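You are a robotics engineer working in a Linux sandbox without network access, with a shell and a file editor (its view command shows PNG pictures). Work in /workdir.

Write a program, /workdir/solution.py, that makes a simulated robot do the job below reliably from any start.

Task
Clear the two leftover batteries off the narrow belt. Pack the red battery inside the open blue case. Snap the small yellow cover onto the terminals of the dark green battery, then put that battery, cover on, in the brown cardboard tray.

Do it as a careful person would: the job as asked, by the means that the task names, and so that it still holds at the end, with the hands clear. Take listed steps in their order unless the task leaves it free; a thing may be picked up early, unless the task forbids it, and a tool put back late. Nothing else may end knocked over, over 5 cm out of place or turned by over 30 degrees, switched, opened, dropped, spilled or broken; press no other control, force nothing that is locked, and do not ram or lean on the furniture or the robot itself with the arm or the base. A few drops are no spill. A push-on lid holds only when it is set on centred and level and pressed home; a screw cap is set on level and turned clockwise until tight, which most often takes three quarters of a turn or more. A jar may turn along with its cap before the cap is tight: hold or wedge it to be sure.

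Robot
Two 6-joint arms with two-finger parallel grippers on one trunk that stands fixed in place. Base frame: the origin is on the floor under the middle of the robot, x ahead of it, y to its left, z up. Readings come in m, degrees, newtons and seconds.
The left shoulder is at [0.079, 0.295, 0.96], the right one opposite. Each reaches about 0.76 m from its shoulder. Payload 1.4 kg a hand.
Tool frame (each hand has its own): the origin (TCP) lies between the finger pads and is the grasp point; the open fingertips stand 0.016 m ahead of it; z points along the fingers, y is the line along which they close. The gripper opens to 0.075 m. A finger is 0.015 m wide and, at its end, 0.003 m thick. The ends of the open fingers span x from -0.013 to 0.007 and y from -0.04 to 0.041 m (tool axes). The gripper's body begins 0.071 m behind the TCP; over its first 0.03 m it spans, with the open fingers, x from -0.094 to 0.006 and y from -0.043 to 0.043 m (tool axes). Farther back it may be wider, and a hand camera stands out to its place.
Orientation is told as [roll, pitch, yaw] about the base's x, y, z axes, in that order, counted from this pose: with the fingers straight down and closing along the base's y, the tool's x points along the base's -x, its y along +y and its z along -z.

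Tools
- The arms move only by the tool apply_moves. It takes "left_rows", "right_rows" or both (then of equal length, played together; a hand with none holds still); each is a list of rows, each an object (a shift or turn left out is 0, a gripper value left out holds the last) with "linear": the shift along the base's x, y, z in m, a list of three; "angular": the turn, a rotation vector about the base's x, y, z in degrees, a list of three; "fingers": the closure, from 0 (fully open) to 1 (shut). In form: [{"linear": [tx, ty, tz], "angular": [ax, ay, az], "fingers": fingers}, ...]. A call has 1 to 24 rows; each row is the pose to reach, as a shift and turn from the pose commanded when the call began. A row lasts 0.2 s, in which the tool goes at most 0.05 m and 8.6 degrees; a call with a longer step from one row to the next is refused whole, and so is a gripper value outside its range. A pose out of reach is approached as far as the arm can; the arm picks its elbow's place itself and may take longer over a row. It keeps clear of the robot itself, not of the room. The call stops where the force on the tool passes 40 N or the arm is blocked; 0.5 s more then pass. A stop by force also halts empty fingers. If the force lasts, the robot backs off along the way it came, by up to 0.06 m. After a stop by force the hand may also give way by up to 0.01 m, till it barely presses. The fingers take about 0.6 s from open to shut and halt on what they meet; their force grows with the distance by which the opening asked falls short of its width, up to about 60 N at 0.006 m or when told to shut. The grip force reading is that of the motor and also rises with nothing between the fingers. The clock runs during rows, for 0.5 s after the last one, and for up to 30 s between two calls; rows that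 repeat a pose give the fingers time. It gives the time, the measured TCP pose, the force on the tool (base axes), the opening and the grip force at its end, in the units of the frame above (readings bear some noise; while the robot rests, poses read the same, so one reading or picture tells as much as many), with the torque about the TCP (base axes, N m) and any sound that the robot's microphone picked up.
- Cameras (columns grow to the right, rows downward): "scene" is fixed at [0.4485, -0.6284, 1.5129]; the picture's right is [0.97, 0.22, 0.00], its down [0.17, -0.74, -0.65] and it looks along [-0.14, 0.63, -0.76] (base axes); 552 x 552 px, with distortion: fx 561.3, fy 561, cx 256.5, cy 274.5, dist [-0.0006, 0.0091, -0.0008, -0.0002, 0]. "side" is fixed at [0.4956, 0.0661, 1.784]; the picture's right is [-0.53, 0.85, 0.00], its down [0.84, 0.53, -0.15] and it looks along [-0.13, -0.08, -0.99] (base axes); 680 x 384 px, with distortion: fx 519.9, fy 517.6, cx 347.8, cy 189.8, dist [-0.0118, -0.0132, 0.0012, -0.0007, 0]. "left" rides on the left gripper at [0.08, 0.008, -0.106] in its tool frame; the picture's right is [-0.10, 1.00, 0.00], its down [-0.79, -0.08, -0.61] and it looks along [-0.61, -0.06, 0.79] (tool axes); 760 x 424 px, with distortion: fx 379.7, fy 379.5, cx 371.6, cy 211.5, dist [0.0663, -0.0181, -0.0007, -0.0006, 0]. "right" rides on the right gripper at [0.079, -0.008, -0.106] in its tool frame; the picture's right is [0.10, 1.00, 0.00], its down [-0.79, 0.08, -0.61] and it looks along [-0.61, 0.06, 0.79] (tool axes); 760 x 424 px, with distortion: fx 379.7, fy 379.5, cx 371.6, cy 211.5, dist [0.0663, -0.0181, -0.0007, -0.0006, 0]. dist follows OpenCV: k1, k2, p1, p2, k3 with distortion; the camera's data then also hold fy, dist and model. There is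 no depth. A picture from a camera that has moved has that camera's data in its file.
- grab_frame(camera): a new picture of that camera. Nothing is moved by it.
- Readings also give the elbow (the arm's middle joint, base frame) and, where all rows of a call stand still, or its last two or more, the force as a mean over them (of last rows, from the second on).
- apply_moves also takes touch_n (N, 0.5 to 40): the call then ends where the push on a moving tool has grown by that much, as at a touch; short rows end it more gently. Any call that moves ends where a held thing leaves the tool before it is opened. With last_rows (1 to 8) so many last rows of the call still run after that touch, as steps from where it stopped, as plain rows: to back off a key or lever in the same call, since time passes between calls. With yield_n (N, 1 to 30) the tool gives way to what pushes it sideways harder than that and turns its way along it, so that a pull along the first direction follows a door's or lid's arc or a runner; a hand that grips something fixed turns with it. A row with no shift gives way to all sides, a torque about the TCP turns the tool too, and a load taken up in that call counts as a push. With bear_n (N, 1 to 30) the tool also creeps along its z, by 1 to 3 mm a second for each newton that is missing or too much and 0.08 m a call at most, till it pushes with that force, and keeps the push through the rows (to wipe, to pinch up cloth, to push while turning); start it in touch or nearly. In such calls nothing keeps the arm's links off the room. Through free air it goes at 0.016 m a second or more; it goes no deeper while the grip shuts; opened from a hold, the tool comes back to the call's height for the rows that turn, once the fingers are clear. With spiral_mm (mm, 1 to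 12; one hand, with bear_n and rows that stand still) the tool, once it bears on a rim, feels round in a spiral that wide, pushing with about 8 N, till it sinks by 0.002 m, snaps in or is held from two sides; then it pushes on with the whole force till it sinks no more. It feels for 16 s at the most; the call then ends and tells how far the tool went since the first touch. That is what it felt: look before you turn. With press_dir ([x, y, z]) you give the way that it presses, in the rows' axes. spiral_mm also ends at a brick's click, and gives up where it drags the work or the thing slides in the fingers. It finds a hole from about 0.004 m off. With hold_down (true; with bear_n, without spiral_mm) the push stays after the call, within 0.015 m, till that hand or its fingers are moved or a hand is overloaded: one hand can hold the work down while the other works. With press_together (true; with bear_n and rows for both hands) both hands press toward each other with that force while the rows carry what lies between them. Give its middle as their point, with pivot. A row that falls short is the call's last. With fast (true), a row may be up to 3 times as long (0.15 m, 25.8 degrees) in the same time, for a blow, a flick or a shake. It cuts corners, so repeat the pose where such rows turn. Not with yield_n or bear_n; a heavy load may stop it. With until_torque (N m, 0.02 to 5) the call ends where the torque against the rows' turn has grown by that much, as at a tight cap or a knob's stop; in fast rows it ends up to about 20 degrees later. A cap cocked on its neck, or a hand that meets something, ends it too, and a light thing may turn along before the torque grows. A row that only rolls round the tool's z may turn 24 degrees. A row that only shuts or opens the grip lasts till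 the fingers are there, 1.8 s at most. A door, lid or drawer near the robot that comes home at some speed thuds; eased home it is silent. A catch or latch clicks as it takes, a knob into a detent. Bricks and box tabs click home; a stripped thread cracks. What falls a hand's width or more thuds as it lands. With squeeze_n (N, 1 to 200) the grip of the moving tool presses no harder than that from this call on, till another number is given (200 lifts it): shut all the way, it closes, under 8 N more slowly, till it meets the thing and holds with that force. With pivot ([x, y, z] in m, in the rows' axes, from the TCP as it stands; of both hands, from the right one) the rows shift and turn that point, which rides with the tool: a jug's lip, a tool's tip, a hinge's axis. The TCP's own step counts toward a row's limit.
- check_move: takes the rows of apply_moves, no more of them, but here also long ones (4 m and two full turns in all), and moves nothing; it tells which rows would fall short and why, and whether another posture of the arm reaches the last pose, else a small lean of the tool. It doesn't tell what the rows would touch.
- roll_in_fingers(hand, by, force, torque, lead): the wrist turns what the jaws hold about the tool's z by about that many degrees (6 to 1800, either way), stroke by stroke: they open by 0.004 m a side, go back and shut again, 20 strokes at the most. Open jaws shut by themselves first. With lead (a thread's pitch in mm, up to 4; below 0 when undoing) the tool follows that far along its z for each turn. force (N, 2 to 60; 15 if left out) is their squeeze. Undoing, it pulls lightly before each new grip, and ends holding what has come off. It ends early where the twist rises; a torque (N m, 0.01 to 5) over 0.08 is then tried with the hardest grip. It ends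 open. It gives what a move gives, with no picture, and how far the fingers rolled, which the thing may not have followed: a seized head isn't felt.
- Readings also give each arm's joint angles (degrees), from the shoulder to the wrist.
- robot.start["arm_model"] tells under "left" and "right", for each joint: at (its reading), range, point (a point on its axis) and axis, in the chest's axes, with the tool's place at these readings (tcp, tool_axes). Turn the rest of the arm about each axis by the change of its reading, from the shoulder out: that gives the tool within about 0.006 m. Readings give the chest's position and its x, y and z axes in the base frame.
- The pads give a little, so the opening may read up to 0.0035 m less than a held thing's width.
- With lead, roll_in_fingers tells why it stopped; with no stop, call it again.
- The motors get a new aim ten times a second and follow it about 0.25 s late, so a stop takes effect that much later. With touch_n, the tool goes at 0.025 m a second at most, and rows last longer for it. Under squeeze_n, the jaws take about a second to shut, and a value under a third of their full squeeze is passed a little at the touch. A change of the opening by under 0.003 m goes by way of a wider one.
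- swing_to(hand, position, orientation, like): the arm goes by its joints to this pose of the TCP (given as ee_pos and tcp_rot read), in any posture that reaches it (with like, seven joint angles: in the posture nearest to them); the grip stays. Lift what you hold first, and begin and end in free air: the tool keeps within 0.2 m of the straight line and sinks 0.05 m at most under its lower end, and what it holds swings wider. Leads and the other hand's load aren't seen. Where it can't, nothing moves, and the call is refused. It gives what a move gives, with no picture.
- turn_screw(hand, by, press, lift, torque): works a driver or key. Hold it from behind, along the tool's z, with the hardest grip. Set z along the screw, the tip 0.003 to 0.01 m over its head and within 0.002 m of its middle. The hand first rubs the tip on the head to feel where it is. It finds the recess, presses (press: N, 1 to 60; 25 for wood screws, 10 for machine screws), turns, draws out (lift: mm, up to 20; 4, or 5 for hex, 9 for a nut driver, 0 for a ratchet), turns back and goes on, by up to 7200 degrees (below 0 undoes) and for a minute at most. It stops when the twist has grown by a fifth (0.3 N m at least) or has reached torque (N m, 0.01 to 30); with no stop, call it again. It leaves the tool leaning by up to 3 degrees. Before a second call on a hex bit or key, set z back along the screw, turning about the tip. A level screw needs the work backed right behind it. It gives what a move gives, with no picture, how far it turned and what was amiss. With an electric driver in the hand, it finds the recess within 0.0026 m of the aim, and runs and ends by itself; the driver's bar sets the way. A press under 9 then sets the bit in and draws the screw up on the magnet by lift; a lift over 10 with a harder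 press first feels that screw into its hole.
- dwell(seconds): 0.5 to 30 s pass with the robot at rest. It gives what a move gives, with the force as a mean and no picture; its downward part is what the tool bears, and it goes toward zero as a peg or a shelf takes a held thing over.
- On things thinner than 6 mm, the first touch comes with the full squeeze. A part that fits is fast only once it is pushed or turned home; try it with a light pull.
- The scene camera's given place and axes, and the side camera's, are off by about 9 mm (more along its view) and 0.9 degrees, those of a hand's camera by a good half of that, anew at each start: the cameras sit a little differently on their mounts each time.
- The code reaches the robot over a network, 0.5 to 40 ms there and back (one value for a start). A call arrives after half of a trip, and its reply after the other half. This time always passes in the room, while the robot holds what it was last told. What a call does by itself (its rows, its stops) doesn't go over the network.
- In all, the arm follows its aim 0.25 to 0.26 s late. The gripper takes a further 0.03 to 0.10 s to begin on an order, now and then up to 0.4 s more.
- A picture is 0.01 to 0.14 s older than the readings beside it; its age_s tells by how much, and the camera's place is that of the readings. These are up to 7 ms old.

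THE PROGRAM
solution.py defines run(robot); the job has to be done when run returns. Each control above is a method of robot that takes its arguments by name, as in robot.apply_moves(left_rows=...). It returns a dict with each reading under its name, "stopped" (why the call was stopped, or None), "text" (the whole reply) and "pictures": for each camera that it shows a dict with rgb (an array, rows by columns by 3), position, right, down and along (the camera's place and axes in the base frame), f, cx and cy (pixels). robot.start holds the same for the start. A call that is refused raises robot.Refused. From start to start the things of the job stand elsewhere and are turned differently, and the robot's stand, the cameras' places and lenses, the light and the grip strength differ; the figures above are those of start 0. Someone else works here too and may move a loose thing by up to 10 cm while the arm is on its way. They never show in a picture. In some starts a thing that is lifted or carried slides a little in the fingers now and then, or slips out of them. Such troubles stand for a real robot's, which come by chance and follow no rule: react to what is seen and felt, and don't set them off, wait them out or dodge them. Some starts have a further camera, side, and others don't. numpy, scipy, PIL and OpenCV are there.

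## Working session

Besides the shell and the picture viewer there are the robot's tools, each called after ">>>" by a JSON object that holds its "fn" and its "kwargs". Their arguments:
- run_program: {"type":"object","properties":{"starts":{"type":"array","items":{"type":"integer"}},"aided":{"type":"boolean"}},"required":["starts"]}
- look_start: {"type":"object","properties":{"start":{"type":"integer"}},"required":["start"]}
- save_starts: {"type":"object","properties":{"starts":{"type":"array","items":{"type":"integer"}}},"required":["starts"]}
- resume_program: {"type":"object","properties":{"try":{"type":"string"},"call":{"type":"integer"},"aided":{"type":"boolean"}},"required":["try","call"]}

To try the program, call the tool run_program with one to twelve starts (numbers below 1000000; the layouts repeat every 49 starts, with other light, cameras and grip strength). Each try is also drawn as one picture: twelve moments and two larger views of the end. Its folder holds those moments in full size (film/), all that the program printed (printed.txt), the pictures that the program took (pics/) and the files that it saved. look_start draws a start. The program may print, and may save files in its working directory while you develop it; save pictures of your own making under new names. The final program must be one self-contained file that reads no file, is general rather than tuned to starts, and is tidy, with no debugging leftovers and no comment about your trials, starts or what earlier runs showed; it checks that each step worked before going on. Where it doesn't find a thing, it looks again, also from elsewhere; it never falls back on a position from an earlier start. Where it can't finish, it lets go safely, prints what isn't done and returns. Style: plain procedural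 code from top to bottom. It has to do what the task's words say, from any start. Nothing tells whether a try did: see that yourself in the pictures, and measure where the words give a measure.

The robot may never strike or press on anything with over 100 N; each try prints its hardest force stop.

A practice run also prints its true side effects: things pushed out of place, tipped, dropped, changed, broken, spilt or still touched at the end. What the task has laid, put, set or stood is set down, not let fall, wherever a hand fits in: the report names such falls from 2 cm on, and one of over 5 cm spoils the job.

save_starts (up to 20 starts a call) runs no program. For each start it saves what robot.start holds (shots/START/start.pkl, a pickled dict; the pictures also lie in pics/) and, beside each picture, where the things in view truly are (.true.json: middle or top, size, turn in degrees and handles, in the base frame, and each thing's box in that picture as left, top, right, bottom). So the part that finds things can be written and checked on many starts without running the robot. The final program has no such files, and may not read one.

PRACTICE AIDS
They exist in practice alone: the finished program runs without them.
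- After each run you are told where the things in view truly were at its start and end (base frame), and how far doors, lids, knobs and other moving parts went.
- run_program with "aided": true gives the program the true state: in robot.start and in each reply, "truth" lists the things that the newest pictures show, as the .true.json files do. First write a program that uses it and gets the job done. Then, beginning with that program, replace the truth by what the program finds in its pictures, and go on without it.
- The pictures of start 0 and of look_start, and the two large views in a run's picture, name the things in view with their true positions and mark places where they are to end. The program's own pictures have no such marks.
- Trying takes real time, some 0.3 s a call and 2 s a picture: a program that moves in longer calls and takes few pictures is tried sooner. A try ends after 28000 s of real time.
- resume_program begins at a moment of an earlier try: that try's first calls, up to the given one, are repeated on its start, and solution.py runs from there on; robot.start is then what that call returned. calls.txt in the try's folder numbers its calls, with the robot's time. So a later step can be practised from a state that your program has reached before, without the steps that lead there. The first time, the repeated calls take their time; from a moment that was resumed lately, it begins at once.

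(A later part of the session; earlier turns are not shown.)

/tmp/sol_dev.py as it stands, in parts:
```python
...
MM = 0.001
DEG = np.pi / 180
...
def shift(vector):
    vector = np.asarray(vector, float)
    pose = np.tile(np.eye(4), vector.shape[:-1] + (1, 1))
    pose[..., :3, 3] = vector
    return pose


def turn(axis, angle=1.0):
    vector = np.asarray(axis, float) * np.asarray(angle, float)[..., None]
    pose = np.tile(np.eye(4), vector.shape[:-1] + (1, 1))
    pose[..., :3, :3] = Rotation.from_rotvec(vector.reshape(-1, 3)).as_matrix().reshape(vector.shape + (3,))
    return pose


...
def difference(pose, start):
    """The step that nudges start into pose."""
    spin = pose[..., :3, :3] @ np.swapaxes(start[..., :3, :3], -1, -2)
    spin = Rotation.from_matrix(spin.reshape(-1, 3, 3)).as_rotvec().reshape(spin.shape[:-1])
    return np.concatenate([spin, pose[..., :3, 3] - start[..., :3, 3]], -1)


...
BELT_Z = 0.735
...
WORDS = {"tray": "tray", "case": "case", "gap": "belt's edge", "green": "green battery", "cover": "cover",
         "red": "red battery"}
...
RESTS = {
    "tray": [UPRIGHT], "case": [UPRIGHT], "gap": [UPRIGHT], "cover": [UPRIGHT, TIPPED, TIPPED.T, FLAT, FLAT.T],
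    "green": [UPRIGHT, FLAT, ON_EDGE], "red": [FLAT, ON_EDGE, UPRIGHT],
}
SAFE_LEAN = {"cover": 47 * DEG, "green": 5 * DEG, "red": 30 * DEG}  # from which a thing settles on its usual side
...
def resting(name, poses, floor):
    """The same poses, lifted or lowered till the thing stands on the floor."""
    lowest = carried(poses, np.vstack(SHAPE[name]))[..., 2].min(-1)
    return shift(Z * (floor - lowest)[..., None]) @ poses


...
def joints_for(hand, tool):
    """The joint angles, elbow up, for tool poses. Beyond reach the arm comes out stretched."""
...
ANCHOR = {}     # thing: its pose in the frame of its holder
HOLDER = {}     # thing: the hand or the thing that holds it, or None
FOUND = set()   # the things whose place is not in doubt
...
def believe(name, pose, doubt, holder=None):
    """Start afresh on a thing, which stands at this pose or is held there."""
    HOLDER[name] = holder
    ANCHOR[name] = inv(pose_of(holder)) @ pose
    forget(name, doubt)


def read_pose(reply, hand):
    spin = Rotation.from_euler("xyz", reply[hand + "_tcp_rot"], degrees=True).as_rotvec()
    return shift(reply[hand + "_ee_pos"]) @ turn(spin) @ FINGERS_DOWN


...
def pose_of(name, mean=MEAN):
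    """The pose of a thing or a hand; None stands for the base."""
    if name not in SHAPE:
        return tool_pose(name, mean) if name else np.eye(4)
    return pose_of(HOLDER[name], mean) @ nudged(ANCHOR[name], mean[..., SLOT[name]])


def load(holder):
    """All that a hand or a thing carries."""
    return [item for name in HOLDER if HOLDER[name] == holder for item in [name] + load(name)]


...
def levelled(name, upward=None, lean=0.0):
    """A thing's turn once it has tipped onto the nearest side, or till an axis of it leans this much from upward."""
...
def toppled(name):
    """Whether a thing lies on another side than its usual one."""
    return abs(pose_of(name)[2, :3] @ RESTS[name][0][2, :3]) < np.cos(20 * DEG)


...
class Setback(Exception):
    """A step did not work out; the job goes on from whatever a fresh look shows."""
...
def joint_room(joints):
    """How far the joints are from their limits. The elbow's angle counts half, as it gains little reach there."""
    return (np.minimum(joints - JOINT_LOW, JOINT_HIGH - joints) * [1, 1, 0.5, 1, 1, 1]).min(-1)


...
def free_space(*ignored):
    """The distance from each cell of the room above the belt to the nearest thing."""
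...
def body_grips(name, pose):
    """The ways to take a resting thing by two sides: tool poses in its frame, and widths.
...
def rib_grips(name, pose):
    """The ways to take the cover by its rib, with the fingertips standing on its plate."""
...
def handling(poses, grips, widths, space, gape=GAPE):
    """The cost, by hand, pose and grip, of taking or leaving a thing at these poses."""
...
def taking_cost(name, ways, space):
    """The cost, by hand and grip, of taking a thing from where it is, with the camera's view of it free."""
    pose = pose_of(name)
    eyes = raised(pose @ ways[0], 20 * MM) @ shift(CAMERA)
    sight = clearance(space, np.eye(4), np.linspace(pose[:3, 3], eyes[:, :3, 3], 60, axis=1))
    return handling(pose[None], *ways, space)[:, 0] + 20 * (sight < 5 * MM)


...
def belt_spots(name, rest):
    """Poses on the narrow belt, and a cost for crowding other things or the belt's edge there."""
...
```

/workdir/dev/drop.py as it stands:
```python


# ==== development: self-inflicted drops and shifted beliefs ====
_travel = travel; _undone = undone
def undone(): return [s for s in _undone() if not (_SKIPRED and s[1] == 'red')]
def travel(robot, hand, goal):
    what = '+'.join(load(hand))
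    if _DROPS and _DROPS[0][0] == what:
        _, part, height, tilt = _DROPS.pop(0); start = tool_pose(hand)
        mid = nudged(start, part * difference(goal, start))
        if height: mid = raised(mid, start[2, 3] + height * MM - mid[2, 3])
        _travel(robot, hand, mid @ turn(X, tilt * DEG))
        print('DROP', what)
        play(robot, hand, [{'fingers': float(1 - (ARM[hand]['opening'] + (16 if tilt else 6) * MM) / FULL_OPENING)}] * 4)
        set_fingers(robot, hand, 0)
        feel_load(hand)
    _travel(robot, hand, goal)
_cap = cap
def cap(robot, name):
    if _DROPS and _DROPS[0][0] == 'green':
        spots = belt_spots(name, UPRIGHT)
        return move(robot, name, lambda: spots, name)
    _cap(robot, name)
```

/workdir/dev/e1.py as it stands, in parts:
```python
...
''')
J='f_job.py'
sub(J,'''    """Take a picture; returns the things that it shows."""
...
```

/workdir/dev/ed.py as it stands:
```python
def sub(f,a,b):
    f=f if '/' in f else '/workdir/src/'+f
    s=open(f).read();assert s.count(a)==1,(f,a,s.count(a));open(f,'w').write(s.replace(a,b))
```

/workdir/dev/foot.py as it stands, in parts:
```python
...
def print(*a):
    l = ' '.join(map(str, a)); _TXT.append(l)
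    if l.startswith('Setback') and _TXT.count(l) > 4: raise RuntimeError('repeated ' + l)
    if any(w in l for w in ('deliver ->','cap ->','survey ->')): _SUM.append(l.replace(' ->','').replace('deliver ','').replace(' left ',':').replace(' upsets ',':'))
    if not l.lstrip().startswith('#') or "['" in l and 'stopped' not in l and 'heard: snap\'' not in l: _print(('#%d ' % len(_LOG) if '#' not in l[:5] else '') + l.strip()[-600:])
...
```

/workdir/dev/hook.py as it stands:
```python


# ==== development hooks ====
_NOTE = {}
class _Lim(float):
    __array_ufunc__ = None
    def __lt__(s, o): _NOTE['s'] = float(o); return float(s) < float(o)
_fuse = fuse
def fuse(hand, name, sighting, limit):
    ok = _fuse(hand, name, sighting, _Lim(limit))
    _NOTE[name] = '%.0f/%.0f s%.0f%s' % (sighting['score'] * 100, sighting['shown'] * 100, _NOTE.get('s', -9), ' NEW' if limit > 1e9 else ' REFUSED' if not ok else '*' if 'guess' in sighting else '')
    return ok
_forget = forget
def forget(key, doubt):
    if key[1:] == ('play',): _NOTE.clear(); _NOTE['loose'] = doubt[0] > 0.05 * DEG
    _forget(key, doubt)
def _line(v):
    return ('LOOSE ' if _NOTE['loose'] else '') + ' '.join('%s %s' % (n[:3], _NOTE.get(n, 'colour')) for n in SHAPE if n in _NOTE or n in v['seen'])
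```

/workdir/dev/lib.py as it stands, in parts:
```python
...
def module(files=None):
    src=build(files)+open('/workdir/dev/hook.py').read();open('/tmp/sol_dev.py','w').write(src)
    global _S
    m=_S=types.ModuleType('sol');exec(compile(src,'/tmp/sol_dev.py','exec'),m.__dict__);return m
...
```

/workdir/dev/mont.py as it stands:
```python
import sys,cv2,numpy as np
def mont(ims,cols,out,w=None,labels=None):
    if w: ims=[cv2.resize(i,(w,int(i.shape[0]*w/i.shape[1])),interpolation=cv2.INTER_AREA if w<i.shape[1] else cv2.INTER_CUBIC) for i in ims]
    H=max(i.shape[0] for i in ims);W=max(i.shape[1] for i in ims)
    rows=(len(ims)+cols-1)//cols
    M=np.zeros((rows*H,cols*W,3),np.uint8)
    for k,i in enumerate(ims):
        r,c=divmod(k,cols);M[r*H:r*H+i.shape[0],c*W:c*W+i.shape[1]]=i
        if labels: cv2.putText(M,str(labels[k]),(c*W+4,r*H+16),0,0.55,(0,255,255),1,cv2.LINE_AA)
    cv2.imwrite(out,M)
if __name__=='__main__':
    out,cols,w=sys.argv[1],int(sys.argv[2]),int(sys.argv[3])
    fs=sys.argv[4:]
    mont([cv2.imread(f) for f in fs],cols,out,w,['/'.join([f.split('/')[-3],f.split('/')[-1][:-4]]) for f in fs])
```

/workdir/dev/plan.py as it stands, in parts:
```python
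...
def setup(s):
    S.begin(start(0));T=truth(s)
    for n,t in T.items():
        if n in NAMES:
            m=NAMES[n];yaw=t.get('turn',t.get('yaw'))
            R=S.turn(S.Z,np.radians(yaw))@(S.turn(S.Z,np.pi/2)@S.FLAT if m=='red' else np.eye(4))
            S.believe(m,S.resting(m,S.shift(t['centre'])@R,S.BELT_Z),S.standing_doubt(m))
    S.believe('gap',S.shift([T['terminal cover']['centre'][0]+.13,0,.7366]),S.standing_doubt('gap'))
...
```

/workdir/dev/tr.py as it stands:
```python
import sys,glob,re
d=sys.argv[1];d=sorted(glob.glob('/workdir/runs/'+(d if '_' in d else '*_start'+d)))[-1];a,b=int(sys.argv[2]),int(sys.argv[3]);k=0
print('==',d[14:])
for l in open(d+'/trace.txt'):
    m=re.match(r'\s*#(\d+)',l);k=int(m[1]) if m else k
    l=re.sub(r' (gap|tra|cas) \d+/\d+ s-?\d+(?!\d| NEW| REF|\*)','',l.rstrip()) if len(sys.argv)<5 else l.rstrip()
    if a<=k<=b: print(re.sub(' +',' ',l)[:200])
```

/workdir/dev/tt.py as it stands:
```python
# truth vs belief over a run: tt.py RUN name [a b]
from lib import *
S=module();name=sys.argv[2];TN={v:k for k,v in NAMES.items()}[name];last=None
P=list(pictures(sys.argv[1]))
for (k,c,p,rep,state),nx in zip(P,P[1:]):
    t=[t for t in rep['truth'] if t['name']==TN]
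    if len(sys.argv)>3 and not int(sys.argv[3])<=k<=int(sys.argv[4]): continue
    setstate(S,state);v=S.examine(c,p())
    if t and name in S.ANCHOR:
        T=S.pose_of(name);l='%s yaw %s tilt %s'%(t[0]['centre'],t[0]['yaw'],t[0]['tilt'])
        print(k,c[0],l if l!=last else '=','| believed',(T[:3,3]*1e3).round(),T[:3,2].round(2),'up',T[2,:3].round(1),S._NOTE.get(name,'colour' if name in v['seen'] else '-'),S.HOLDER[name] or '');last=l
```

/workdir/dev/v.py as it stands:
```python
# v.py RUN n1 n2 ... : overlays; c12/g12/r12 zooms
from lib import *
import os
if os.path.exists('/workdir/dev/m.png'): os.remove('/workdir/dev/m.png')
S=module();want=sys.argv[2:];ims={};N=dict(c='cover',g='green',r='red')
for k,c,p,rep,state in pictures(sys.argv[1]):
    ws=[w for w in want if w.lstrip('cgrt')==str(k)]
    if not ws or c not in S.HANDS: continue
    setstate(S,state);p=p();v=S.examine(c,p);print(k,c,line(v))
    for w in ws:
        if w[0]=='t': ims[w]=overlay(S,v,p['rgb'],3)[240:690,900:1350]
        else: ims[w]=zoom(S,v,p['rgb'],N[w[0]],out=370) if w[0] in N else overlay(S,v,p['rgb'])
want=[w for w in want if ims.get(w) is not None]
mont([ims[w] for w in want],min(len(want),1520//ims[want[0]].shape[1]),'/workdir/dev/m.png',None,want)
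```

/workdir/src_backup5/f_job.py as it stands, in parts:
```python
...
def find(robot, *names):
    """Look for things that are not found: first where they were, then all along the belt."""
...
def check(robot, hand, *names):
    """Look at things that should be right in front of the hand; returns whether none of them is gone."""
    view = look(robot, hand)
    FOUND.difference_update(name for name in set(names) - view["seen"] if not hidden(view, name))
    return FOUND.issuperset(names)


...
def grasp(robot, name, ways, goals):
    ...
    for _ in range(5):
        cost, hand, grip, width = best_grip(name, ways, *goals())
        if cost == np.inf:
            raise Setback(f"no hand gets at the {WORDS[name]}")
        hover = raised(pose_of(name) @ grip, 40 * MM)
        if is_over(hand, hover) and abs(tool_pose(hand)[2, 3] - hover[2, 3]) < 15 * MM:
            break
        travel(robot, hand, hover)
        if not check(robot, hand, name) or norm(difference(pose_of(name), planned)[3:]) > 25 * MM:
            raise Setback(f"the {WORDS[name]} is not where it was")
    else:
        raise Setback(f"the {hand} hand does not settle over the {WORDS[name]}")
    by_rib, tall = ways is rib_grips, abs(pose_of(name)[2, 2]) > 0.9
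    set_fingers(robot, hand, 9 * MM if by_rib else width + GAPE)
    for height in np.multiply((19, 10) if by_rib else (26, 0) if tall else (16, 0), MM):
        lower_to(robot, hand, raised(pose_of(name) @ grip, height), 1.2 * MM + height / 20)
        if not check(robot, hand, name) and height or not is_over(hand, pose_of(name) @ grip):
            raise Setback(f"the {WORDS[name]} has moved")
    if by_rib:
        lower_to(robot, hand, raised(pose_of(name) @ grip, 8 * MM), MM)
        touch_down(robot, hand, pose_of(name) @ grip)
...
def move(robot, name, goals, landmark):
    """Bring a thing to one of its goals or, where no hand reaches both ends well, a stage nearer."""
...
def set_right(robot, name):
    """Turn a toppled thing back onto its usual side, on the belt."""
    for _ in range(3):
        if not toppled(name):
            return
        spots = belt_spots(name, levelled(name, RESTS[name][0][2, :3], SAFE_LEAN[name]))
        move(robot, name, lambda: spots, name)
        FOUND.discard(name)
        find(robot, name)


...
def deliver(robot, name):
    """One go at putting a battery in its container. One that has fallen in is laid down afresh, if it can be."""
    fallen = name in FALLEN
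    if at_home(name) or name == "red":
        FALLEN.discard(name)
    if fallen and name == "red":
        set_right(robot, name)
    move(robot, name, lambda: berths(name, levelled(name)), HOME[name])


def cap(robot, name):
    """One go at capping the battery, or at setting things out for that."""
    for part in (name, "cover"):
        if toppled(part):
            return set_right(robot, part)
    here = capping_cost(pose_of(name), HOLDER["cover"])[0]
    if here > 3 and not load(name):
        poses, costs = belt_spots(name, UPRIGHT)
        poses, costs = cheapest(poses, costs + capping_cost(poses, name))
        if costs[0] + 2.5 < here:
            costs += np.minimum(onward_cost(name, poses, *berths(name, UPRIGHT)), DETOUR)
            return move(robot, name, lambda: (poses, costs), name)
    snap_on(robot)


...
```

```bash
cd /workdir/dev; cat plan.py; echo; cat scan.py; ls ../shots | wc -l; ls ../shots | tr '\n' ' '; cat common.py
```

```text
# plan costs on the true layouts
from lib import *
S=module();S.begin(start(0))
def setup(s):
    S.begin(start(0));T=truth(s)
    for n,t in T.items():
        if n in NAMES:
            m=NAMES[n];yaw=t.get('turn',t.get('yaw'))
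            R=S.turn(S.Z,np.radians(yaw))@(S.turn(S.Z,np.pi/2)@S.FLAT if m=='red' else np.eye(4))
            S.believe(m,S.resting(m,S.shift(t['centre'])@R,S.BELT_Z),S.standing_doubt(m))
    S.believe('gap',S.shift([T['terminal cover']['centre'][0]+.13,0,.7366]),S.standing_doubt('gap'))
def _p(T): return '(h%.0f t%.0f)'%(np.degrees(np.arctan2(-T[0,1],T[1,1])),-np.degrees(np.arcsin(T[2,0])))
if __name__=='__main__':
  print(truth(0)['block battery'])
  for s in range(40):
    setup(s);o=[]
    if 'case' in S.ANCHOR:
        g=S.berths('red',S.levelled(S.pose_of('red')));r=S.best_grip('red',S.body_grips,*g)
        w=S.body_grips('red',S.pose_of('red'));l=(S.handling(g[0],*w,S.free_space('red'),S.LET_GO['red'])+g[1][:,None]).min((0,1))
        o.append('red %.1f w%.0f leave %.1f/%.1f'%(r[0],r[3]*1e3,l[w[1]<.03].min(),l[w[1]>.03].min()))
    o.append('cover take %.1f cap %.1f'%(S.taking_cost('cover',S.rib_grips('cover',0),S.free_space('cover','green')).min(),S.capping_cost(S.pose_of('green'))[0]))
    print(s,*o,end=' | ' if s%2==0 else '\n')

# scan.py RUNGLOB : re-examine logged pictures, list NEW / LOOSE / REFUSED after the survey
from lib import *
import os
S=module()
for d in sorted(glob.glob('/workdir/runs/'+sys.argv[1])):
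    d=os.path.basename(d)
    for k,c,p,rep,state in pictures(d):
        if k<=10: continue
        setstate(S,state);F=set(S.FOUND);b={n:S.pose_of(n) for n in S.ANCHOR};v=S.examine(c,p())
        o=['%s %s %.0fmm'%(n,S._NOTE[n],S.norm(S.pose_of(n)[:3,3]-b[n][:3,3])*1e3) for n in F if n in S._NOTE and ('NEW' in S._NOTE[n] or 'REF' in S._NOTE[n])]
        if o: print(d,k,c[0],*o)
40
0 1 10 11 12 13 14 15 16 17 18 19 2 20 21 22 23 24 25 26 27 28 29 3 30 31 32 33 34 35 36 37 38 39 4 5 6 7 8 9 import json,glob,pickle,numpy as np,cv2
from scipy.spatial.transform import Rotation as Rot
np.set_printoptions(precision=4,suppress=True,linewidth=170)
R0=np.diag([-1.,1,-1])
def toolR(rpy): return Rot.from_euler('xyz',rpy,degrees=True).as_matrix()@R0
def start(s): return pickle.load(open(f'/workdir/shots/{s}/start.pkl','rb'))
def truth(s):
    th={}
    for f in glob.glob(f'/workdir/shots/{s}/pics/*.true.json'):
        for t in json.load(open(f))['things']:
            if 'centre' in t: th[t['name']]=t
    return th
def camR(p): return np.array([p['right'],p['down'],p['along']]).T
def K(p): return np.array([[p['f'],0,p['cx']],[0,p.get('fy',p['f']),p['cy']],[0,0,1]])
def proj(p,P):
    Q=(np.atleast_2d(P)-p['position'])@camR(p)
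    return cv2.projectPoints(Q,np.zeros(3),np.zeros(3),K(p),np.array(p['dist'],float))[0][:,0]
def loadlog(d): return pickle.load(open(f'/workdir/runs/{d}/log.pkl','rb'))
def boxpts(c,size,yaw):
    a=np.radians(yaw);R=np.array([[np.cos(a),-np.sin(a),0],[np.sin(a),np.cos(a),0],[0,0,1]])
    return np.array([[x,y,z] for x in(-.5,.5) for y in(-.5,.5) for z in(-.5,.5)])*size@R.T+c
EDG=[(i,j) for i in range(8) for j in range(i) if bin(i^j).count('1')==1]
```

```bash
cd /workdir/dev; cat > t13.py <<'E'
# least elbow angle at finger closings / openings
from lib import *
import os
S=module();np.set_printoptions(precision=0,suppress=True,linewidth=200)
for d in sorted(glob.glob('/workdir/runs/0'+sys.argv[1]+'_*')):
    if not os.path.exists(d+'/log.pkl'): continue
    st,L=pickle.load(open(d+'/log.pkl','rb'));o=[]
    for k,x in enumerate(L,1):
        for h in S.HANDS:
            r=x[1].get(h+'_rows')
            if r and 'fingers' in r[0] and x[2][h+'_ee_pos'][2]<.815:
                j=S.joints_for(h,S.read_pose(x[2],h));o.append('%s%.0f/%.0f'%('!' if r[0]['fingers']==1 else '',j[2]/S.DEG,S.joint_room(j)/S.DEG))
    print(d[14:],*o)
E
OMP_NUM_THREADS=1 python3 t13.py '1[789]';OMP_NUM_THREADS=1 python3 t13.py 20
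```

```text
017_start11 -23/17 !-22/17 -0/28 -33/12 !-32/13 -11/23 -34/12 !-32/12 -39/9 !-29/14 -17/20
017_start14 -20/19 !-17/20 8/31 -12/8 !-10/7 -36/11 !-28/15 -9/24
017_start16 -16/20 !-15/21 -11/23 !-10/23 10/30 !11/29 1/29 !8/31 27/21 13/29 !14/28 -39/9 !-30/14
017_start18 -12/22 !-19/19 1/29 -28/15 !-26/16 15/27 -39/9 !-37/10 12/29
017_start19 -15/21 !-13/22 -8/9 -40/9 !-39/9 -36/11 !-34/12 -28/15 -39/9 !-35/11 -8/25
017_start20 -47/5 !-44/6 -12/22 -33/12 !-34/12 -51/3 -42/8 !-42/8 42/14
017_start21 -4/26 !-3/27 14/28 6/31 !6/32 -13/22 !-11/23 6/32
017_start7 -33/12 !-31/13 -31/13 -33/12 !-31/13 -23/17 -47/5 !-46/5 -28/14 !-33/12 -24/16
018_start22 14/26 !16/27 18/26 -24/16 !-22/18 -8/24 !-51/3 18/26
018_start23 13/28 !15/28 14/28 1/29 !2/30 -41/8 !-29/14 8/31
018_start24 -24/17 !-21/18 31/20 -48/5 !-47/5 !-25/16 -21/18 !-29/14 -27/15
018_start25 -5/26 !-3/27 -30/13 -40/9 !-36/10 -19/19 -21/18 !-7/25 -47/5 -34/12 !-29/14 -20/19
018_start27 8/31 !14/28 25/22 -2/28 !-1/28 -53/2 !-43/7 -3/27
018_start28 -47/5 !-45/6 0/29 -36/11 !-35/11 -28/15 -32/13 !-12/23 -47/5 !-29/14 -35/11
018_start29 -23/17 !-12/23 -10/23 -25/16 !-23/17 -43/7 !-44/7 -30/13 -33/12 !-28/15 -10/23
018_start30 -35/11 !-21/18 -43/7 -41/8 !-39/9 -53/2 !-44/7 -25/16
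019_start31 -27/15 !-23/17 10/30 -40/8 !-39/9 20/25 !-39/9 -1/28
019_start32 -19/19 !-17/20 -17/16 -29/14 !-26/16 -18/20 -22/17 !-22/17 -0/28 -44/6 !-41/8 37/16
019_start33 -36/10 !-33/12 -22/18 -5/26 !-4/26 -10/20 -13/22 !-11/23 -45/6 !-37/9 -19/19
019_start34 -6/25 !-11/23 -3/27 -12/22 !-11/23 -33/12 !-21/18 -1/28
019_start35 -25/16 !-23/17 13/29 !-21/18 -22/17 -32/12 !-33/12 -55/1 !-25/16 -8/24
019_start37 -24/16 !-23/17 -29/14 -45/6 !-43/7 -13/22 !-25/16 -22/17 !-29/14 -15/21
019_start38 -7/25 !-5/26 1/29 -28/14 !-26/15 18/26 !19/26 -8/24 -11/23 !-9/24 9/30
019_start39 7/31 !9/30 -3/27 -35/11 !-33/12 -22/18 !-23/17 -15/21 -16/21 !-13/22 -3/27
020_start0 -6/25 !-5/26 28/21 -30/13 !-28/15 2/30 -44/7 !-44/6 27/21
020_start1 3/30 !5/31 -5/26 !-2/27 5/31 -51/3 !-50/3 -2/28 -53/2 !-50/3 -7/25
020_start2 17/27 !19/26 -0/28 -25/16 !-25/16 -18/19 -39/9 !-36/10 -3/27
020_start3 -38/10 !-34/12 -22/18 !-37/10 25/22 -29/14 !-28/14 -10/23 !-6/25 -8/24
020_start32 -15/21 !-14/21 -8/24 -29/14 !-27/15 7/31 -41/8 !-39/9 39/15
020_start4 27/22 !23/24 23/23 -34/12 !-35/11 -4/27 -45/6 !-41/8 6/31
020_start5 -24/16 !-21/18 -1/28 -32/13 !-29/14 -9/24 -45/6 !-42/7 -8/24 -36/10 !-34/11 12/29
020_start6 -34/11 !-32/13 -3/27 -38/9 !-39/9 3/30 -48/5 !-48/4 5/31
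```

```bash
cd /workdir/dev; cat > t14.py <<'E'
from plan import *
o=[]
for s in range(40):
    setup(s);P=S.pose_of('cover')
    o.append('%d:(%.2f %.2f) %.1f/%.1f'%(s,*P[:2,3],S.taking_cost('cover',S.rib_grips('cover',0),S.free_space('cover','green','red')).min(),S.taking_cost('cover',S.body_grips('cover',P),S.free_space('cover','green','red')).min()))
print(*o,sep='  ')
setup(6)
for n in ('red','green'): del S.ANCHOR[n]
sp=S.free_space('cover')
print('gap',S.pose_of('gap')[0,3])
for x in np.arange(.44,.63,.02):
    row=[]
    for y in (0,.05,.1,.15,.2):
        c=[];b=[]
        for yaw in range(0,180,15):
            P=S.resting('cover',S.shift([x,y,0])@S.turn(S.Z,yaw*S.DEG),S.BELT_Z);S.believe('cover',P,np.zeros(6))
            c.append(S.taking_cost('cover',S.rib_grips('cover',0),sp).min());b.append(S.taking_cost('cover',S.body_grips('cover',P),sp).min())
        row.append('%4.1f-%4.1f|%4.1f'%(min(c),max(c),max(b)))
    print('%.2f'%x,*row,sep='   ')
E
OMP_NUM_THREADS=1 timeout 500 python3 t14.py; grep -h "best_grip -> cover" ../runs/01[789]_*/trace.txt ../runs/020_*/trace.txt | awk '{print $5}' | sort -n | tail -20 | tr '\n' ' '
```

```text
0:(0.42 -0.05) 0.1/0.2  1:(0.47 -0.10) 0.3/0.6  2:(0.47 -0.05) 0.3/0.5  3:(0.52 -0.10) 0.4/0.5  4:(0.42 -0.10) 0.0/0.1  5:(0.47 -0.05) 0.3/0.4  6:(0.47 -0.10) 0.1/0.3  7:(0.52 -0.15) 2.0/2.2  8:(0.52 -0.10) 0.4/0.5  9:(0.47 -0.05) 1.3/1.4  10:(0.52 -0.15) 0.2/0.3  11:(0.52 -0.10) 0.5/0.6  12:(0.47 -0.10) 0.1/0.2  13:(0.52 -0.10) 0.7/0.6  14:(0.47 -0.10) 0.1/0.2  15:(0.52 -0.05) 0.7/0.7  16:(0.42 -0.15) 0.0/0.1  17:(0.52 -0.05) 1.5/0.7  18:(0.42 -0.05) 0.1/0.1  19:(0.47 -0.05) 0.2/0.3  20:(0.47 -0.05) 0.2/0.3  21:(0.42 -0.10) 0.0/0.1  22:(0.42 -0.05) 0.1/0.2  23:(0.42 -0.10) 0.1/0.2  24:(0.47 -0.10) 0.1/0.2  25:(0.52 -0.05) 0.9/0.7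  26:(0.47 -0.15) 0.1/0.2  27:(0.47 -0.15) 0.1/0.2  28:(0.52 -0.15) 0.2/0.3  29:(0.47 -0.05) 0.2/0.3  30:(0.52 -0.15) 0.3/0.4  31:(0.47 -0.10) 0.2/0.4  32:(0.42 -0.05) 0.1/0.2  33:(0.47 -0.15) 0.0/0.1  34:(0.47 -0.05) 0.2/0.3  35:(0.52 -0.10) 0.5/0.6  36:(0.52 -0.10) 2.2/3.0  37:(0.52 -0.10) 1.1/1.1  38:(0.42 -0.10) 0.1/0.2  39:(0.47 -0.10) 0.1/0.3
gap 0.6
0.44    0.1- 0.2| 0.3    0.1- 0.1| 0.2    0.0- 0.0| 0.1    0.0- 0.0| 0.1    0.0- 0.0| 0.1
0.46    0.2- 0.3| 0.4    0.1- 0.2| 0.2    0.1- 0.1| 0.2    0.0- 0.0| 0.1    0.0- 0.0| 0.1
0.48    0.3- 0.5| 0.5    0.2- 0.3| 0.4    0.1- 0.1| 0.2    0.1- 0.1| 0.2    0.0- 0.0| 0.1
0.50    0.4- 0.7| 0.8    0.2- 0.7| 0.6    0.1- 0.2| 0.3    0.1- 0.1| 0.2    0.1- 0.1| 0.2
0.52    0.5- 1.1| 1.0    0.3- 1.1| 0.7    0.2- 0.5| 0.5    0.1- 0.2| 0.3    0.1- 0.2| 0.3
0.54    0.6- 1.6| 1.1    0.4- 1.4| 0.9    0.3- 1.5| 0.7    0.2- 0.6| 0.6    0.2- 0.3| 0.4
0.56    0.9- 2.6| 1.4    0.6- 1.9| 1.1    0.4- 3.5| 0.8    0.3- 2.4| 0.7    0.3- 0.9| 0.9
0.58    1.0- inf| 1.7    0.8- 3.5| 1.5    0.6- inf| 1.1    0.4- inf| 0.8    0.4- inf| 0.8
0.60    1.3- inf| 2.1    1.0- inf| 1.8    0.8- inf| 1.5    0.6- inf| 1.1    0.5- inf| 1.0
0.62    1.7- inf| 2.7    1.3- inf| 2.5    1.0- inf| 1.9    0.8- inf| 1.7    0.7- inf| 1.3
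2.3 2.3 2.4 2.6 2.6 2.6 2.7 2.8 2.9 2.9 3.0 3.0 3.1 3.1 3.4 3.6 3.7 4.3 5.1 5.1 
```

```bash
cd /workdir/dev; python3 - <<'E'
from ed import sub
sub('f_job.py','''        if not check(robot, hand, name) or norm(difference(pose_of(name), planned)[3:]) > 25 * MM:
            raise Setback(f"the {WORDS[name]} is not where it was")
''','''        if not check(robot, hand, name) or norm(difference(pose_of(name), planned)[3:]) > 25 * MM:
            raise Setback(f"the {WORDS[name]} is not where it was")
        if abs(pose_of(name)[2, :3] @ planned[2, :3]) < np.cos(20 * DEG):
            raise Setback(f"the {WORDS[name]} lies on another side than it seemed to")
''')
sub('f_job.py','''    """Turn a toppled thing back onto its usual side, on the belt."""
    for _ in range(3):
        if not toppled(name):
            return
        spots = belt_spots(name, levelled(name, RESTS[name][0][2, :3], SAFE_LEAN[name]))
        move(robot, name, lambda: spots, name)
        FOUND.discard(name)
        find(robot, name)
''','''    """Set a thing down on its usual side, at a handy place on the belt."""
    upward = RESTS[name][0][2, :3]
    for _ in range(3):
        rest = levelled(name, upward, SAFE_LEAN[name] * toppled(name))
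        poses, costs = belt_spots(name, rest)
        if name == "cover":
            settled = resting(name, poses @ inv(rest) @ levelled(name, upward), BELT_Z)
            costs += 2 * handling(settled, *rib_grips(name, rest), free_space(name)).min((0, 2))
        move(robot, name, lambda: (poses, costs), name)
        FOUND.discard(name)
        find(robot, name)
        if not toppled(name):
            return
''')
sub('f_job.py','''    if fallen and name == "red":
''','''    if fallen and name == "red" and toppled(name):
''')
sub('f_job.py','''    for part in (name, "cover"):
        if toppled(part):
            return set_right(robot, part)
''','''    if toppled(name):
        return set_right(robot, name)
    space = free_space("cover", HOLDER["cover"])
    by_rib, by_sides = (taking_cost("cover", ways("cover", pose_of("cover")), space) for ways in (rib_grips, body_grips))
    if toppled("cover") or by_rib.min() > by_sides.min() + 1.2:
        return set_right(robot, "cover")
''')
E
cat x5.py; python3 mk.py hook.py foot.py drop.py x5.py
```

```text
_MAXPICS = 130; _SKIPRED = True; _DROPS = [('green', 0.0, 0, 30), ('cover', 0.3, 70, -25), ('green+cover', 0.3, 0, 25)]
1523 lines
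unused ['_N']
```

>>> {"fn": "run_program", "kwargs": {"starts": [2,6,15,22], "aided": true}}

```text
start 2: the program ran to its end; ended at 284 s after 209 calls; force stops 0; side effects: none; picture: runs/024_start2/film.png
truly, at the start (base frame, m): block battery middle [0.463, 0.248, 0.744], turned 139.0 degrees; blue battery case top [0.486, 0.353, 0.739], turned -169.0 degrees; used battery middle [0.556, 0.117, 0.759], turned -164.0 degrees; shipping tray top [0.505, -0.204, 0.74], turned 111.0 degrees; battery case middle [0.486, 0.353, 0.748], turned -169.0 degrees; terminal cover middle [0.47, -0.05, 0.741], turned -90.0 degrees; shipping tray middle [0.505, -0.204, 0.771], turned 111.0 degrees
truly, at the end (base frame, m): block battery middle [0.463, 0.248, 0.744], turned 139.0 degrees; blue battery case top [0.486, 0.353, 0.739], turned -169.0 degrees; used battery middle [0.497, -0.178, 0.748], turned 21.0 degrees; shipping tray top [0.505, -0.204, 0.74], turned 111.0 degrees; battery case middle [0.486, 0.353, 0.748], turned -169.0 degrees; shipping tray middle [0.505, -0.204, 0.771], turned 111.0 degrees; terminal cover middle [0.487, -0.153, 0.748], turned -159.0 degrees
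truly, parts that move: infeed mode selector turns from -35 (shut) to 35 (open) degrees: -35 at the start, -35 to -35 on the way, -35 at the end; infeed start button slides from 0 (shut) to 3 (open) mm: -0 at the start, -0 to -0 on the way, -0 at the end; infeed emergency stop slides from 0 (shut) to 6 (open) mm: 0 at the start, 0 to 0 on the way, 0 at the end; infeed main switch turns from 0 (shut) to 90 (open) degrees: 90 at the start, 90 to 90 on the way, 90 at the end
#27 DROP green
#29 Setback: the green battery has slipped out
#94 DROP cover
#95 ['heard: thud']
#96 Setback: the cover has slipped out
#166 DROP green+cover
#168 Setback: the green battery has slipped out
#10 survey:0 #69 cap:2 #150 cap:1 #208 green:0 | calls 209 pics 43 cpu 37

start 6: the program ran to its end; ended at 814 s after 528 calls; force stops 0; side effects: none; picture: runs/024_start6/film.png
truly, at the start (base frame, m): block battery middle [0.544, 0.048, 0.744], turned -88.0 degrees; blue battery case top [0.552, 0.323, 0.738], turned 116.0 degrees; used battery middle [0.524, 0.107, 0.759], turned 172.0 degrees; shipping tray top [0.501, -0.309, 0.74], turned 114.0 degrees; terminal cover middle [0.47, -0.1, 0.741], turned -90.0 degrees; shipping tray middle [0.501, -0.309, 0.771], turned 114.0 degrees; battery case middle [0.552, 0.323, 0.748], turned 116.0 degrees; tape measure middle [0.624, 0.1, 0.768], turned -90.0 degrees
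truly, at the end (base frame, m): block battery middle [0.465, 0.059, 0.744], turned -88.0 degrees; blue battery case top [0.552, 0.323, 0.738], turned 116.0 degrees; used battery middle [0.525, -0.066, 0.759], turned -124.0 degrees; shipping tray top [0.501, -0.309, 0.74], turned 114.0 degrees; terminal cover middle [0.525, -0.066, 0.787], turned -125.0 degrees; shipping tray middle [0.501, -0.309, 0.771], turned 114.0 degrees; battery case middle [0.552, 0.323, 0.748], turned 116.0 degrees; tape measure middle [0.624, 0.1, 0.768], turned -90.0 degrees
truly, parts that move: infeed mode selector turns from -35 (shut) to 35 (open) degrees: -35 at the start, -35 to -35 on the way, -35 at the end; infeed start button slides from 0 (shut) to 3 (open) mm: -0 at the start, -0 to -0 on the way, -0 at the end; infeed emergency stop slides from 0 (shut) to 6 (open) mm: 0 at the start, 0 to 0 on the way, 0 at the end; infeed main switch turns from 0 (shut) to 90 (open) degrees: 90 at the start, 90 to 90 on the way, 90 at the end
#28 DROP green
#30 Setback: the green battery has slipped out
#128 DROP cover
#129 ['heard: thud']
#130 Setback: the cover has slipped out
#137 Setback: the cover lies on another side than it seemed to
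#335 DROP green+cover
#337 Setback: the green battery has slipped out
#377 Setback: the cover is not where it was
#443 Setback: no hand gets at the cover
#444 Setback: no hand gets at the cover
#445 Setback: no hand gets at the cover
#491 Setback: the cover is not where it was
#523 Setback: the cover is not where it was
#528 play:994 < command:1024 < drive:1039 < travel:1058 < travel:1516 < look_at:1133 < survey:1146 < run:1403 < run:1495 RuntimeError('picture budget')
#10 survey:0 #105 cap:2 #151 survey:0 #244 cap:2 #275 cap:2 #322 cap:1 #390 survey:0 #443 cap:2 #455 survey:0 #504 survey:0 | calls 528 pics 131 cpu 153

start 15: the program ran to its end; ended at 359 s after 260 calls; force stops 0; side effects: none; picture: runs/024_start15/film.png
truly, at the start (base frame, m): block battery middle [0.513, 0.087, 0.744], turned -153.0 degrees; blue battery case top [0.563, 0.351, 0.738], turned -56.0 degrees; used battery middle [0.479, 0.16, 0.76], turned 81.0 degrees; shipping tray top [0.566, -0.311, 0.74], turned 169.0 degrees; terminal cover middle [0.52, -0.05, 0.741], turned -90.0 degrees; shipping tray middle [0.566, -0.311, 0.771], turned 169.0 degrees; battery case middle [0.563, 0.351, 0.748], turned -56.0 degrees
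truly, at the end (base frame, m): block battery middle [0.513, 0.087, 0.744], turned -153.0 degrees; blue battery case top [0.563, 0.351, 0.738], turned -56.0 degrees; used battery middle [0.566, -0.312, 0.753], turned 173.0 degrees; shipping tray top [0.566, -0.311, 0.74], turned 169.0 degrees; terminal cover middle [0.538, -0.308, 0.753], turned 61.0 degrees; shipping tray middle [0.566, -0.311, 0.771], turned 169.0 degrees; battery case middle [0.563, 0.351, 0.748], turned -56.0 degrees
truly, parts that move: infeed mode selector turns from -35 (shut) to 35 (open) degrees: -35 at the start, -35 to -35 on the way, -35 at the end; infeed start button slides from 0 (shut) to 3 (open) mm: -0 at the start, -0 to -0 on the way, -0 at the end; infeed emergency stop slides from 0 (shut) to 6 (open) mm: 0 at the start, 0 to 0 on the way, 0 at the end; infeed main switch turns from 0 (shut) to 90 (open) degrees: 90 at the start, 90 to 90 on the way, 90 at the end
#27 DROP green
#66 DROP cover
#67 ['heard: thud']
#68 Setback: the cover has slipped out
#207 DROP green+cover
#210 Setback: stopped in row 12 (right hand): the held thing left the tool; the commanded pose is now the measured one
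#10 survey:0 #117 cap:2 #146 cap:2 #194 cap:1 #256 green:1 | calls 260 pics 56 cpu 50

start 22: the program ran to its end; ended at 293 s after 211 calls; force stops 0; side effects: none; picture: runs/024_start22/film.png
truly, at the start (base frame, m): block battery middle [0.418, 0.189, 0.744], turned 69.0 degrees; blue battery case top [0.438, 0.357, 0.739], turned 27.0 degrees; used battery middle [0.447, 0.056, 0.759], turned -56.0 degrees; shipping tray top [0.462, -0.228, 0.739], turned -91.0 degrees; terminal cover middle [0.42, -0.05, 0.741], turned -90.0 degrees; battery case middle [0.438, 0.357, 0.749], turned 27.0 degrees; shipping tray middle [0.462, -0.228, 0.77], turned -91.0 degrees
truly, at the end (base frame, m): block battery middle [0.418, 0.189, 0.744], turned 69.0 degrees; blue battery case top [0.438, 0.357, 0.739], turned 27.0 degrees; used battery middle [0.463, -0.228, 0.748], turned -97.0 degrees; shipping tray top [0.462, -0.228, 0.739], turned -91.0 degrees; battery case middle [0.438, 0.357, 0.749], turned 27.0 degrees; shipping tray middle [0.462, -0.228, 0.77], turned -91.0 degrees; terminal cover middle [0.49, -0.231, 0.748], turned -97.0 degrees
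truly, parts that move: infeed start button slides from 0 (shut) to 3 (open) mm: -0 at the start, -0 to -0 on the way, -0 at the end; infeed mode selector turns from -35 (shut) to 35 (open) degrees: -35 at the start, -35 to -35 on the way, -35 at the end; infeed emergency stop slides from 0 (shut) to 6 (open) mm: 0 at the start, 0 to 0 on the way, 0 at the end; infeed main switch turns from 0 (shut) to 90 (open) degrees: 90 at the start, 90 to 90 on the way, 90 at the end
#25 DROP green
#27 Setback: the green battery has slipped out
#58 DROP cover
#59 ['heard: thud']
#60 Setback: the cover has slipped out
#164 DROP green+cover
#166 Setback: the green battery has slipped out
#10 survey:0 #99 cap:2 #147 cap:1 #210 green:0 | calls 211 pics 45 cpu 40
```

```bash
cd /workdir/dev; python3 tr.py 024_start15 205 262 | cut -c1-170; grep -c . ../runs/024_start15/trace.txt; tail -3 ../runs/024_start15/trace.txt; python3 tr.py 024_start6 308 392 | cut -c1-170;  OMP_NUM_THREADS=1 python3 tt.py 024_start6 cover 320 445
```

```text
== 024_start15
 #206 r [ 0. -0.2 0.1] gre 92/44 s1 cov colour red 75/100 s0
#206 best_goal -> (0.541 -0.301 0.774 h-13 t19)
DROP green+cover
 #210 ['stopped in row 12 (right hand): the held thing left the tool; the commanded pose is now the measured one']
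Setback: stopped in row 12 (right hand): the held thing left the tool; the commanded pose is now the measured one
 #216 r [0.5 0.7 0.3] red 89/43 s1
 #218 r [-0.4 1.1 -0.3]
 #220 r [ 0.1 -1.5 0. ] gre 52/100 s30 NEW
 #222 r [1.1 1.4 0.6] gre colour red 84/42 s2
 #224 r [ 0.5 -0.4 -0.8] LOOSE gre 70/96 s3 NEW cov colour red 81/58 s1
#224 best_grip -> green 5.8 right w17 (0.477 -0.170 0.754 h-18 t45)
#224 best_grip -> green 5.8 right w17 (0.477 -0.170 0.754 h-18 t45)
 #226 r [-0.5 0.1 0.3] gre 68/73 s1 cov colour
#226 best_grip -> green 5.8 right w17 (0.478 -0.171 0.755 h-16 t45)
#231 lower_to -> [0.3 0.8 0.3] tilt 0.3 lag 0.6 Fz 2.5
 #232 r [-0.1 -0.1 -0.1] gre 62/44 s0 cov colour
#237 lower_to -> [ 0.7 -0.7 -0.1] tilt 0.6 lag 0.3 Fz 0.6
 #238 r [0. 0. 0.] cov colour
#240 grasp -> opening 16.2
 #242 r [ 0. -0. 0.] LOOSE cov colour
#242 best_goal -> (0.565 -0.306 0.759 h-12 t46)
 #244 r [ 0.8 -1.1 1. ] LOOSE cov colour
#244 best_goal -> (0.565 -0.306 0.759 h-8 t46)
#246 lower_to -> [ 0.5 -0.4 1.8] tilt 0.3 lag 0.6 Fz 1.2
 #247 r [-0.7 0.9 -0.8] LOOSE
#249 lower_to -> [-0.1 0.3 1.7] tilt 0.3 lag 0.8 Fz 2.6
#252 touch_down -> [0.8 0.3 6.1] tilt 0.6 lag 1.6 Fz 3.6
 #256 r [ 0.1 -0.3 0. ] gre 52/39 s1
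#256 deliver -> green left 1
 #259 r [-0.3 -0.3 -0.4] gre 68/84 s1 cov colour
144
   #256 r [ 0.1 -0.3  0. ] tra 63/37 s0 gre 52/39 s1
#256 deliver -> green left 1
   #259 r [-0.3 -0.3 -0.4] tra 82/72 s1 gap 100/22 s0 gre 68/84 s1 cov colour
== 024_start6
#308 lower_to -> [-0.2 -0.4 0.5] tilt 0.9 lag 0.6 Fz 1.7
 #312 ['heard: snap']
#316 touch_down -> [-0.4 -0.4 0.4] tilt 1.1 lag 1.5 Fz 4.3
 #322 r [-0. 0.1 -0.1] gre 82/79 s1 cov colour red 67/100 s0
#322 cap -> left 1
#322 best_grip -> green 0.8 right w17 (0.457 -0.033 0.772 h0 t15)
#322 best_grip -> green 0.8 right w17 (0.457 -0.033 0.772 h0 t15)
 #324 r [0.3 0.1 0.3] gre 82/79 s0 cov colour red 62/100 s0
#324 best_grip -> green 0.6 right w17 (0.457 -0.033 0.772 h0 t15)
#326 lower_to -> [-1.2 -1.6 -0.6] tilt 0.7 lag 0.6 Fz 0.7
 #327 r [-0.2 -0.4 -0.2] gre 81/81 s1 cov colour red 67/100 s0
#329 lower_to -> [-0.6 -0.5 0.1] tilt 0.1 lag 0.8 Fz 1.6
 #330 r [ 0.2 -0.2 0. ] gre 87/84 s1 cov colour red 69/100 s0
#332 grasp -> opening 16.3
 #334 r [-0.3 -0.1 -0.3] gre 90/39 s2 cov colour red 65/100 s0
#334 best_goal -> (0.513 -0.309 0.773 h25 t14)
DROP green+cover
Setback: the green battery has slipped out
 #343 r [-0.2 0.5 0.5] gre 45/100 s7 NEW cov 81/100 s-0 NEW
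#343 best_grip -> cover 5.1 left w26 (0.397 -0.137 0.752 h12 t40)
#343 best_grip -> cover 5.1 left w26 (0.397 -0.137 0.752 h12 t40)
 #346 l [-1.5 -0.8 -1.8] cov 72/100 s19 red 88/100 s6
#346 best_grip -> cover 4.4 left w26 (0.398 -0.138 0.752 h11 t40)
#350 lower_to -> [0.4 0.5 1.4] tilt 0.2 lag 0.7 Fz 1.8
 #351 l [0.8 0.5 0.4] cov 56/100 s1 red 84/100 s0
#353 lower_to -> [0. 0.6 1.2] tilt 0.2 lag 1.2 Fz 1.9
 #354 l [-0.1 0.1 -0. ] cov 57/100 s1 red colour
#356 grasp -> opening 25.9
 #358 l [-0. -0.1 0.2] cov 96/60 s2 red 77/100 s0
#358 best_goal -> (0.483 0.178 0.755 h-108 t-3)
 #361 l [ 0.4 -0.2 0.2] cov 98/62 s1 red colour
#361 best_goal -> (0.483 0.178 0.755 h-108 t-3)
#362 lower_to -> [ 3.3 -1.6 14.5] tilt 1.0 lag 2.4 Fz 8.2
 #363 l [ 0.1 -0. 0.1] cov 97/62 s0 red colour
#363 lower_to -> [ 3.4 -1.7 21.4] tilt 1.0 lag 2.4 Fz 8.2
#366 touch_down -> [ 3.7 -1.6 27.4] tilt 0.9 lag 1.4 Fz 4.5
 #370 l [-1.4 0.8 0.7] LOOSE cov 77/100 s0 NEW red 88/53 s1
 #373 l [-0.1 -0.3 -0.8] cov 67/100 s-0 NEW
#373 best_grip -> cover 2.1 left w12 (0.492 0.198 0.752 h-17 t10)
#373 best_grip -> cover 2.1 left w12 (0.492 0.198 0.752 h-17 t10)
 #375 l [-0.1 0. 1.4] LOOSE gre 55/100 s3 NEW cov 78/100 s6 red 60/100 s0
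#375 best_grip -> cover 26.7 left w26 (0.493 0.197 0.751 h73 t0)
 #377 l [ 0.5 -0.4 -1.6] gre 93/71 s4
Setback: the cover is not where it was
 #383 r [3.5 2. 5. ] gap 92/30 s-0 NEW
 #385 r [-2. 1.6 -6. ] tra 87/62 s0 NEW
 #388 l [ 3. -2.4 -1. ] cas 94/52 s-0 NEW cov 69/100 s1 NEW red 81/100 s1 NEW
 #390 l [ 1.2 6. -0.7] gre 70/100 s2 NEW cov 45/100 s4 red 72/100 s1
#390 survey -> upsets 0
#390 best_grip -> green 12.9 left w25 (0.488 0.177 0.754 h72 t-30)
#390 best_grip -> green 13.8 left w25 (0.487 0.176 0.756 h-108 t20)
#390 best_grip -> green 12.9 left w25 (0.488 0.177 0.754 h72 t-30)
 #392 l [-1.2 -1.5 -1.5] gre 91/100 s7 cov 51/100 s10
#392 best_grip -> green 12.1 left w25 (0.484 0.177 0.754 h72 t-30)
322 r [0.446, -0.035, 0.787] yaw 180.0 tilt 0 | believed [459. -33. 786.] [-0.01 -0.    1.  ] up [-0. -0.  1.] colour green
324 r = | believed [459. -33. 786.] [-0.01 -0.    1.  ] up [-0. -0.  1.] colour green
327 r = | believed [459. -33. 786.] [-0.01 -0.    1.  ] up [-0. -0.  1.] colour green
330 r = | believed [459. -33. 786.] [-0.01 -0.    1.  ] up [-0. -0.  1.] colour green
334 r [0.444, -0.038, 0.807] yaw 179.0 tilt 0 | believed [457. -35. 809.] [-0.01  0.01  1.  ] up [-0.  0.  1.] colour green
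343 r [0.387, -0.139, 0.745] yaw 102.0 tilt 90 | believed [ 402. -136.  742.] [-0.98 -0.2  -0.  ] up [-0. -1. -0.] 81/100 s-0 NEW 
346 l = | believed [ 403. -137.  742.] [-0.98 -0.19 -0.  ] up [ 0. -1. -0.] 72/100 s19 
351 l = | believed [ 403. -137.  742.] [-0.98 -0.19 -0.  ] up [ 0. -1. -0.] 56/100 s1 
354 l = | believed [ 403. -137.  742.] [-0.98 -0.19 -0.  ] up [ 0. -1. -0.] 57/100 s1 
358 l [0.386, -0.136, 0.762] yaw 102.0 tilt 91 | believed [ 403. -134.  762.] [-0.98 -0.19  0.  ] up [ 0. -1.  0.] 96/60 s2 left
361 l [0.473, 0.178, 0.775] yaw -18.0 tilt 49 | believed [487. 177. 772.] [0.22 0.7  0.68] up [ 0.  -0.7  0.7] 98/62 s1 left
363 l [0.473, 0.179, 0.774] yaw -18.0 tilt 49 | believed [487. 178. 771.] [0.22 0.7  0.68] up [ 0.  -0.7  0.7] 97/62 s0 left
370 l [0.478, 0.194, 0.744] yaw -18.0 tilt 90 | believed [491. 197. 742.] [ 0.31  0.95 -0.  ] up [ 0.  1. -0.] 77/100 s0 NEW 
373 l = | believed [493. 197. 742.] [0.28 0.96 0.  ] up [-0.  1.  0.] 67/100 s-0 NEW 
375 l = | believed [493. 197. 742.] [ 0.3   0.96 -0.  ] up [-0.  1. -0.] 78/100 s6 
377 l = | believed [493. 197. 742.] [ 0.3   0.95 -0.  ] up [-0.  1. -0.] - 
383 r = | believed [493. 197. 742.] [ 0.3   0.95 -0.  ] up [-0.  1. -0.] - 
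385 r = | believed [493. 197. 742.] [ 0.3   0.95 -0.  ] up [-0.  1. -0.] - 
388 l = | believed [498. 193. 742.] [0.33 0.94 0.  ] up [-0.  1.  0.] 69/100 s1 NEW 
390 l = | believed [495. 199. 742.] [ 0.31  0.95 -0.  ] up [-0.  1. -0.] 45/100 s4 
392 l = | believed [491. 199. 742.] [ 0.31  0.95 -0.  ] up [-0.  1. -0.] 51/100 s10 
396 l = | believed [490. 198. 742.] [ 0.31  0.95 -0.  ] up [-0.  1. -0.] 44/100 s3 
401 l = | believed [490. 197. 742.] [ 0.31  0.95 -0.  ] up [-0.  1. -0.] 43/100 s3 
405 l [0.478, 0.194, 0.763] yaw -18.0 tilt 90 | believed [490. 197. 742.] [ 0.31  0.95 -0.  ] up [-0.  1. -0.] colour 
407 l [0.523, -0.062, 0.799] yaw -124.0 tilt 7 | believed [490. 197. 742.] [ 0.31  0.95 -0.  ] up [-0.  1. -0.] - 
409 l [0.525, -0.065, 0.799] yaw -125.0 tilt 6 | believed [489. 197. 742.] [ 0.31  0.95 -0.  ] up [-0.  1. -0.] - 
425 l [0.525, -0.066, 0.787] yaw -125.0 tilt 0 | believed [490. 197. 742.] [ 0.31  0.95 -0.  ] up [-0.  1. -0.] - 
428 r = | believed [490. 197. 742.] [ 0.31  0.95 -0.  ] up [-0.  1. -0.] - 
430 r = | believed [490. 196. 742.] [ 0.31  0.95 -0.  ] up [-0.  1. -0.] - 
432 r = | believed [490. 196. 742.] [ 0.31  0.95 -0.  ] up [-0.  1. -0.] - 
436 l = | believed [491. 197. 742.] [ 0.31  0.95 -0.  ] up [-0.  1. -0.] - 
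438 l = | believed [491. 197. 742.] [ 0.31  0.95 -0.  ] up [-0.  1. -0.] - 
440 l = | believed [491. 197. 742.] [ 0.31  0.95 -0.  ] up [-0.  1. -0.] - 
443 r = | believed [581. -48. 740.] [ 0.67 -0.4  -0.63] up [ 0.   0.8 -0.6] 55/100 s0 NEW 
```

```bash
cd /workdir/dev; OMP_NUM_THREADS=1 python3 v.py 024_start6 g343 g346 g375 g390; cp m.png m1.png;  OMP_NUM_THREADS=1 python3 v.py 024_start15 g220 g222 g224 g242; python3 -c "
import cv2,numpy as np
a,b=cv2.imread('m1.png'),cv2.imread('m.png');w=max(a.shape[1],b.shape[1]);p=lambda x:np.pad(x,((0,0),(0,w-x.shape[1]),(0,0)));cv2.imwrite('m.png',np.vstack([p(a),p(b)]))"
```

```text
343 right tra 94/33 s1 cas 41/23 s0 gap 100/28 s0 gre 45/100 s7 NEW cov 81/100 s-0 NEW
346 left tra 45/41 s0 cov 72/100 s19 red 88/100 s6
375 left LOOSE cas 96/38 s1 gap 88/30 s0 gre 55/100 s3 NEW cov 78/100 s6 red 60/100 s0
390 left cas 92/41 s0 gap 97/40 s1 gre 70/100 s2 NEW cov 45/100 s4 red 72/100 s1
220 right tra 91/53 s2 gap 95/24 s0 gre 52/100 s30 NEW
222 right tra 77/49 s4 cas 52/61 s1 gap 100/32 s0 gre colour red 84/42 s2
224 right LOOSE tra 83/40 s0 gre 70/96 s3 NEW cov colour red 81/58 s1
242 right LOOSE cov colour
```

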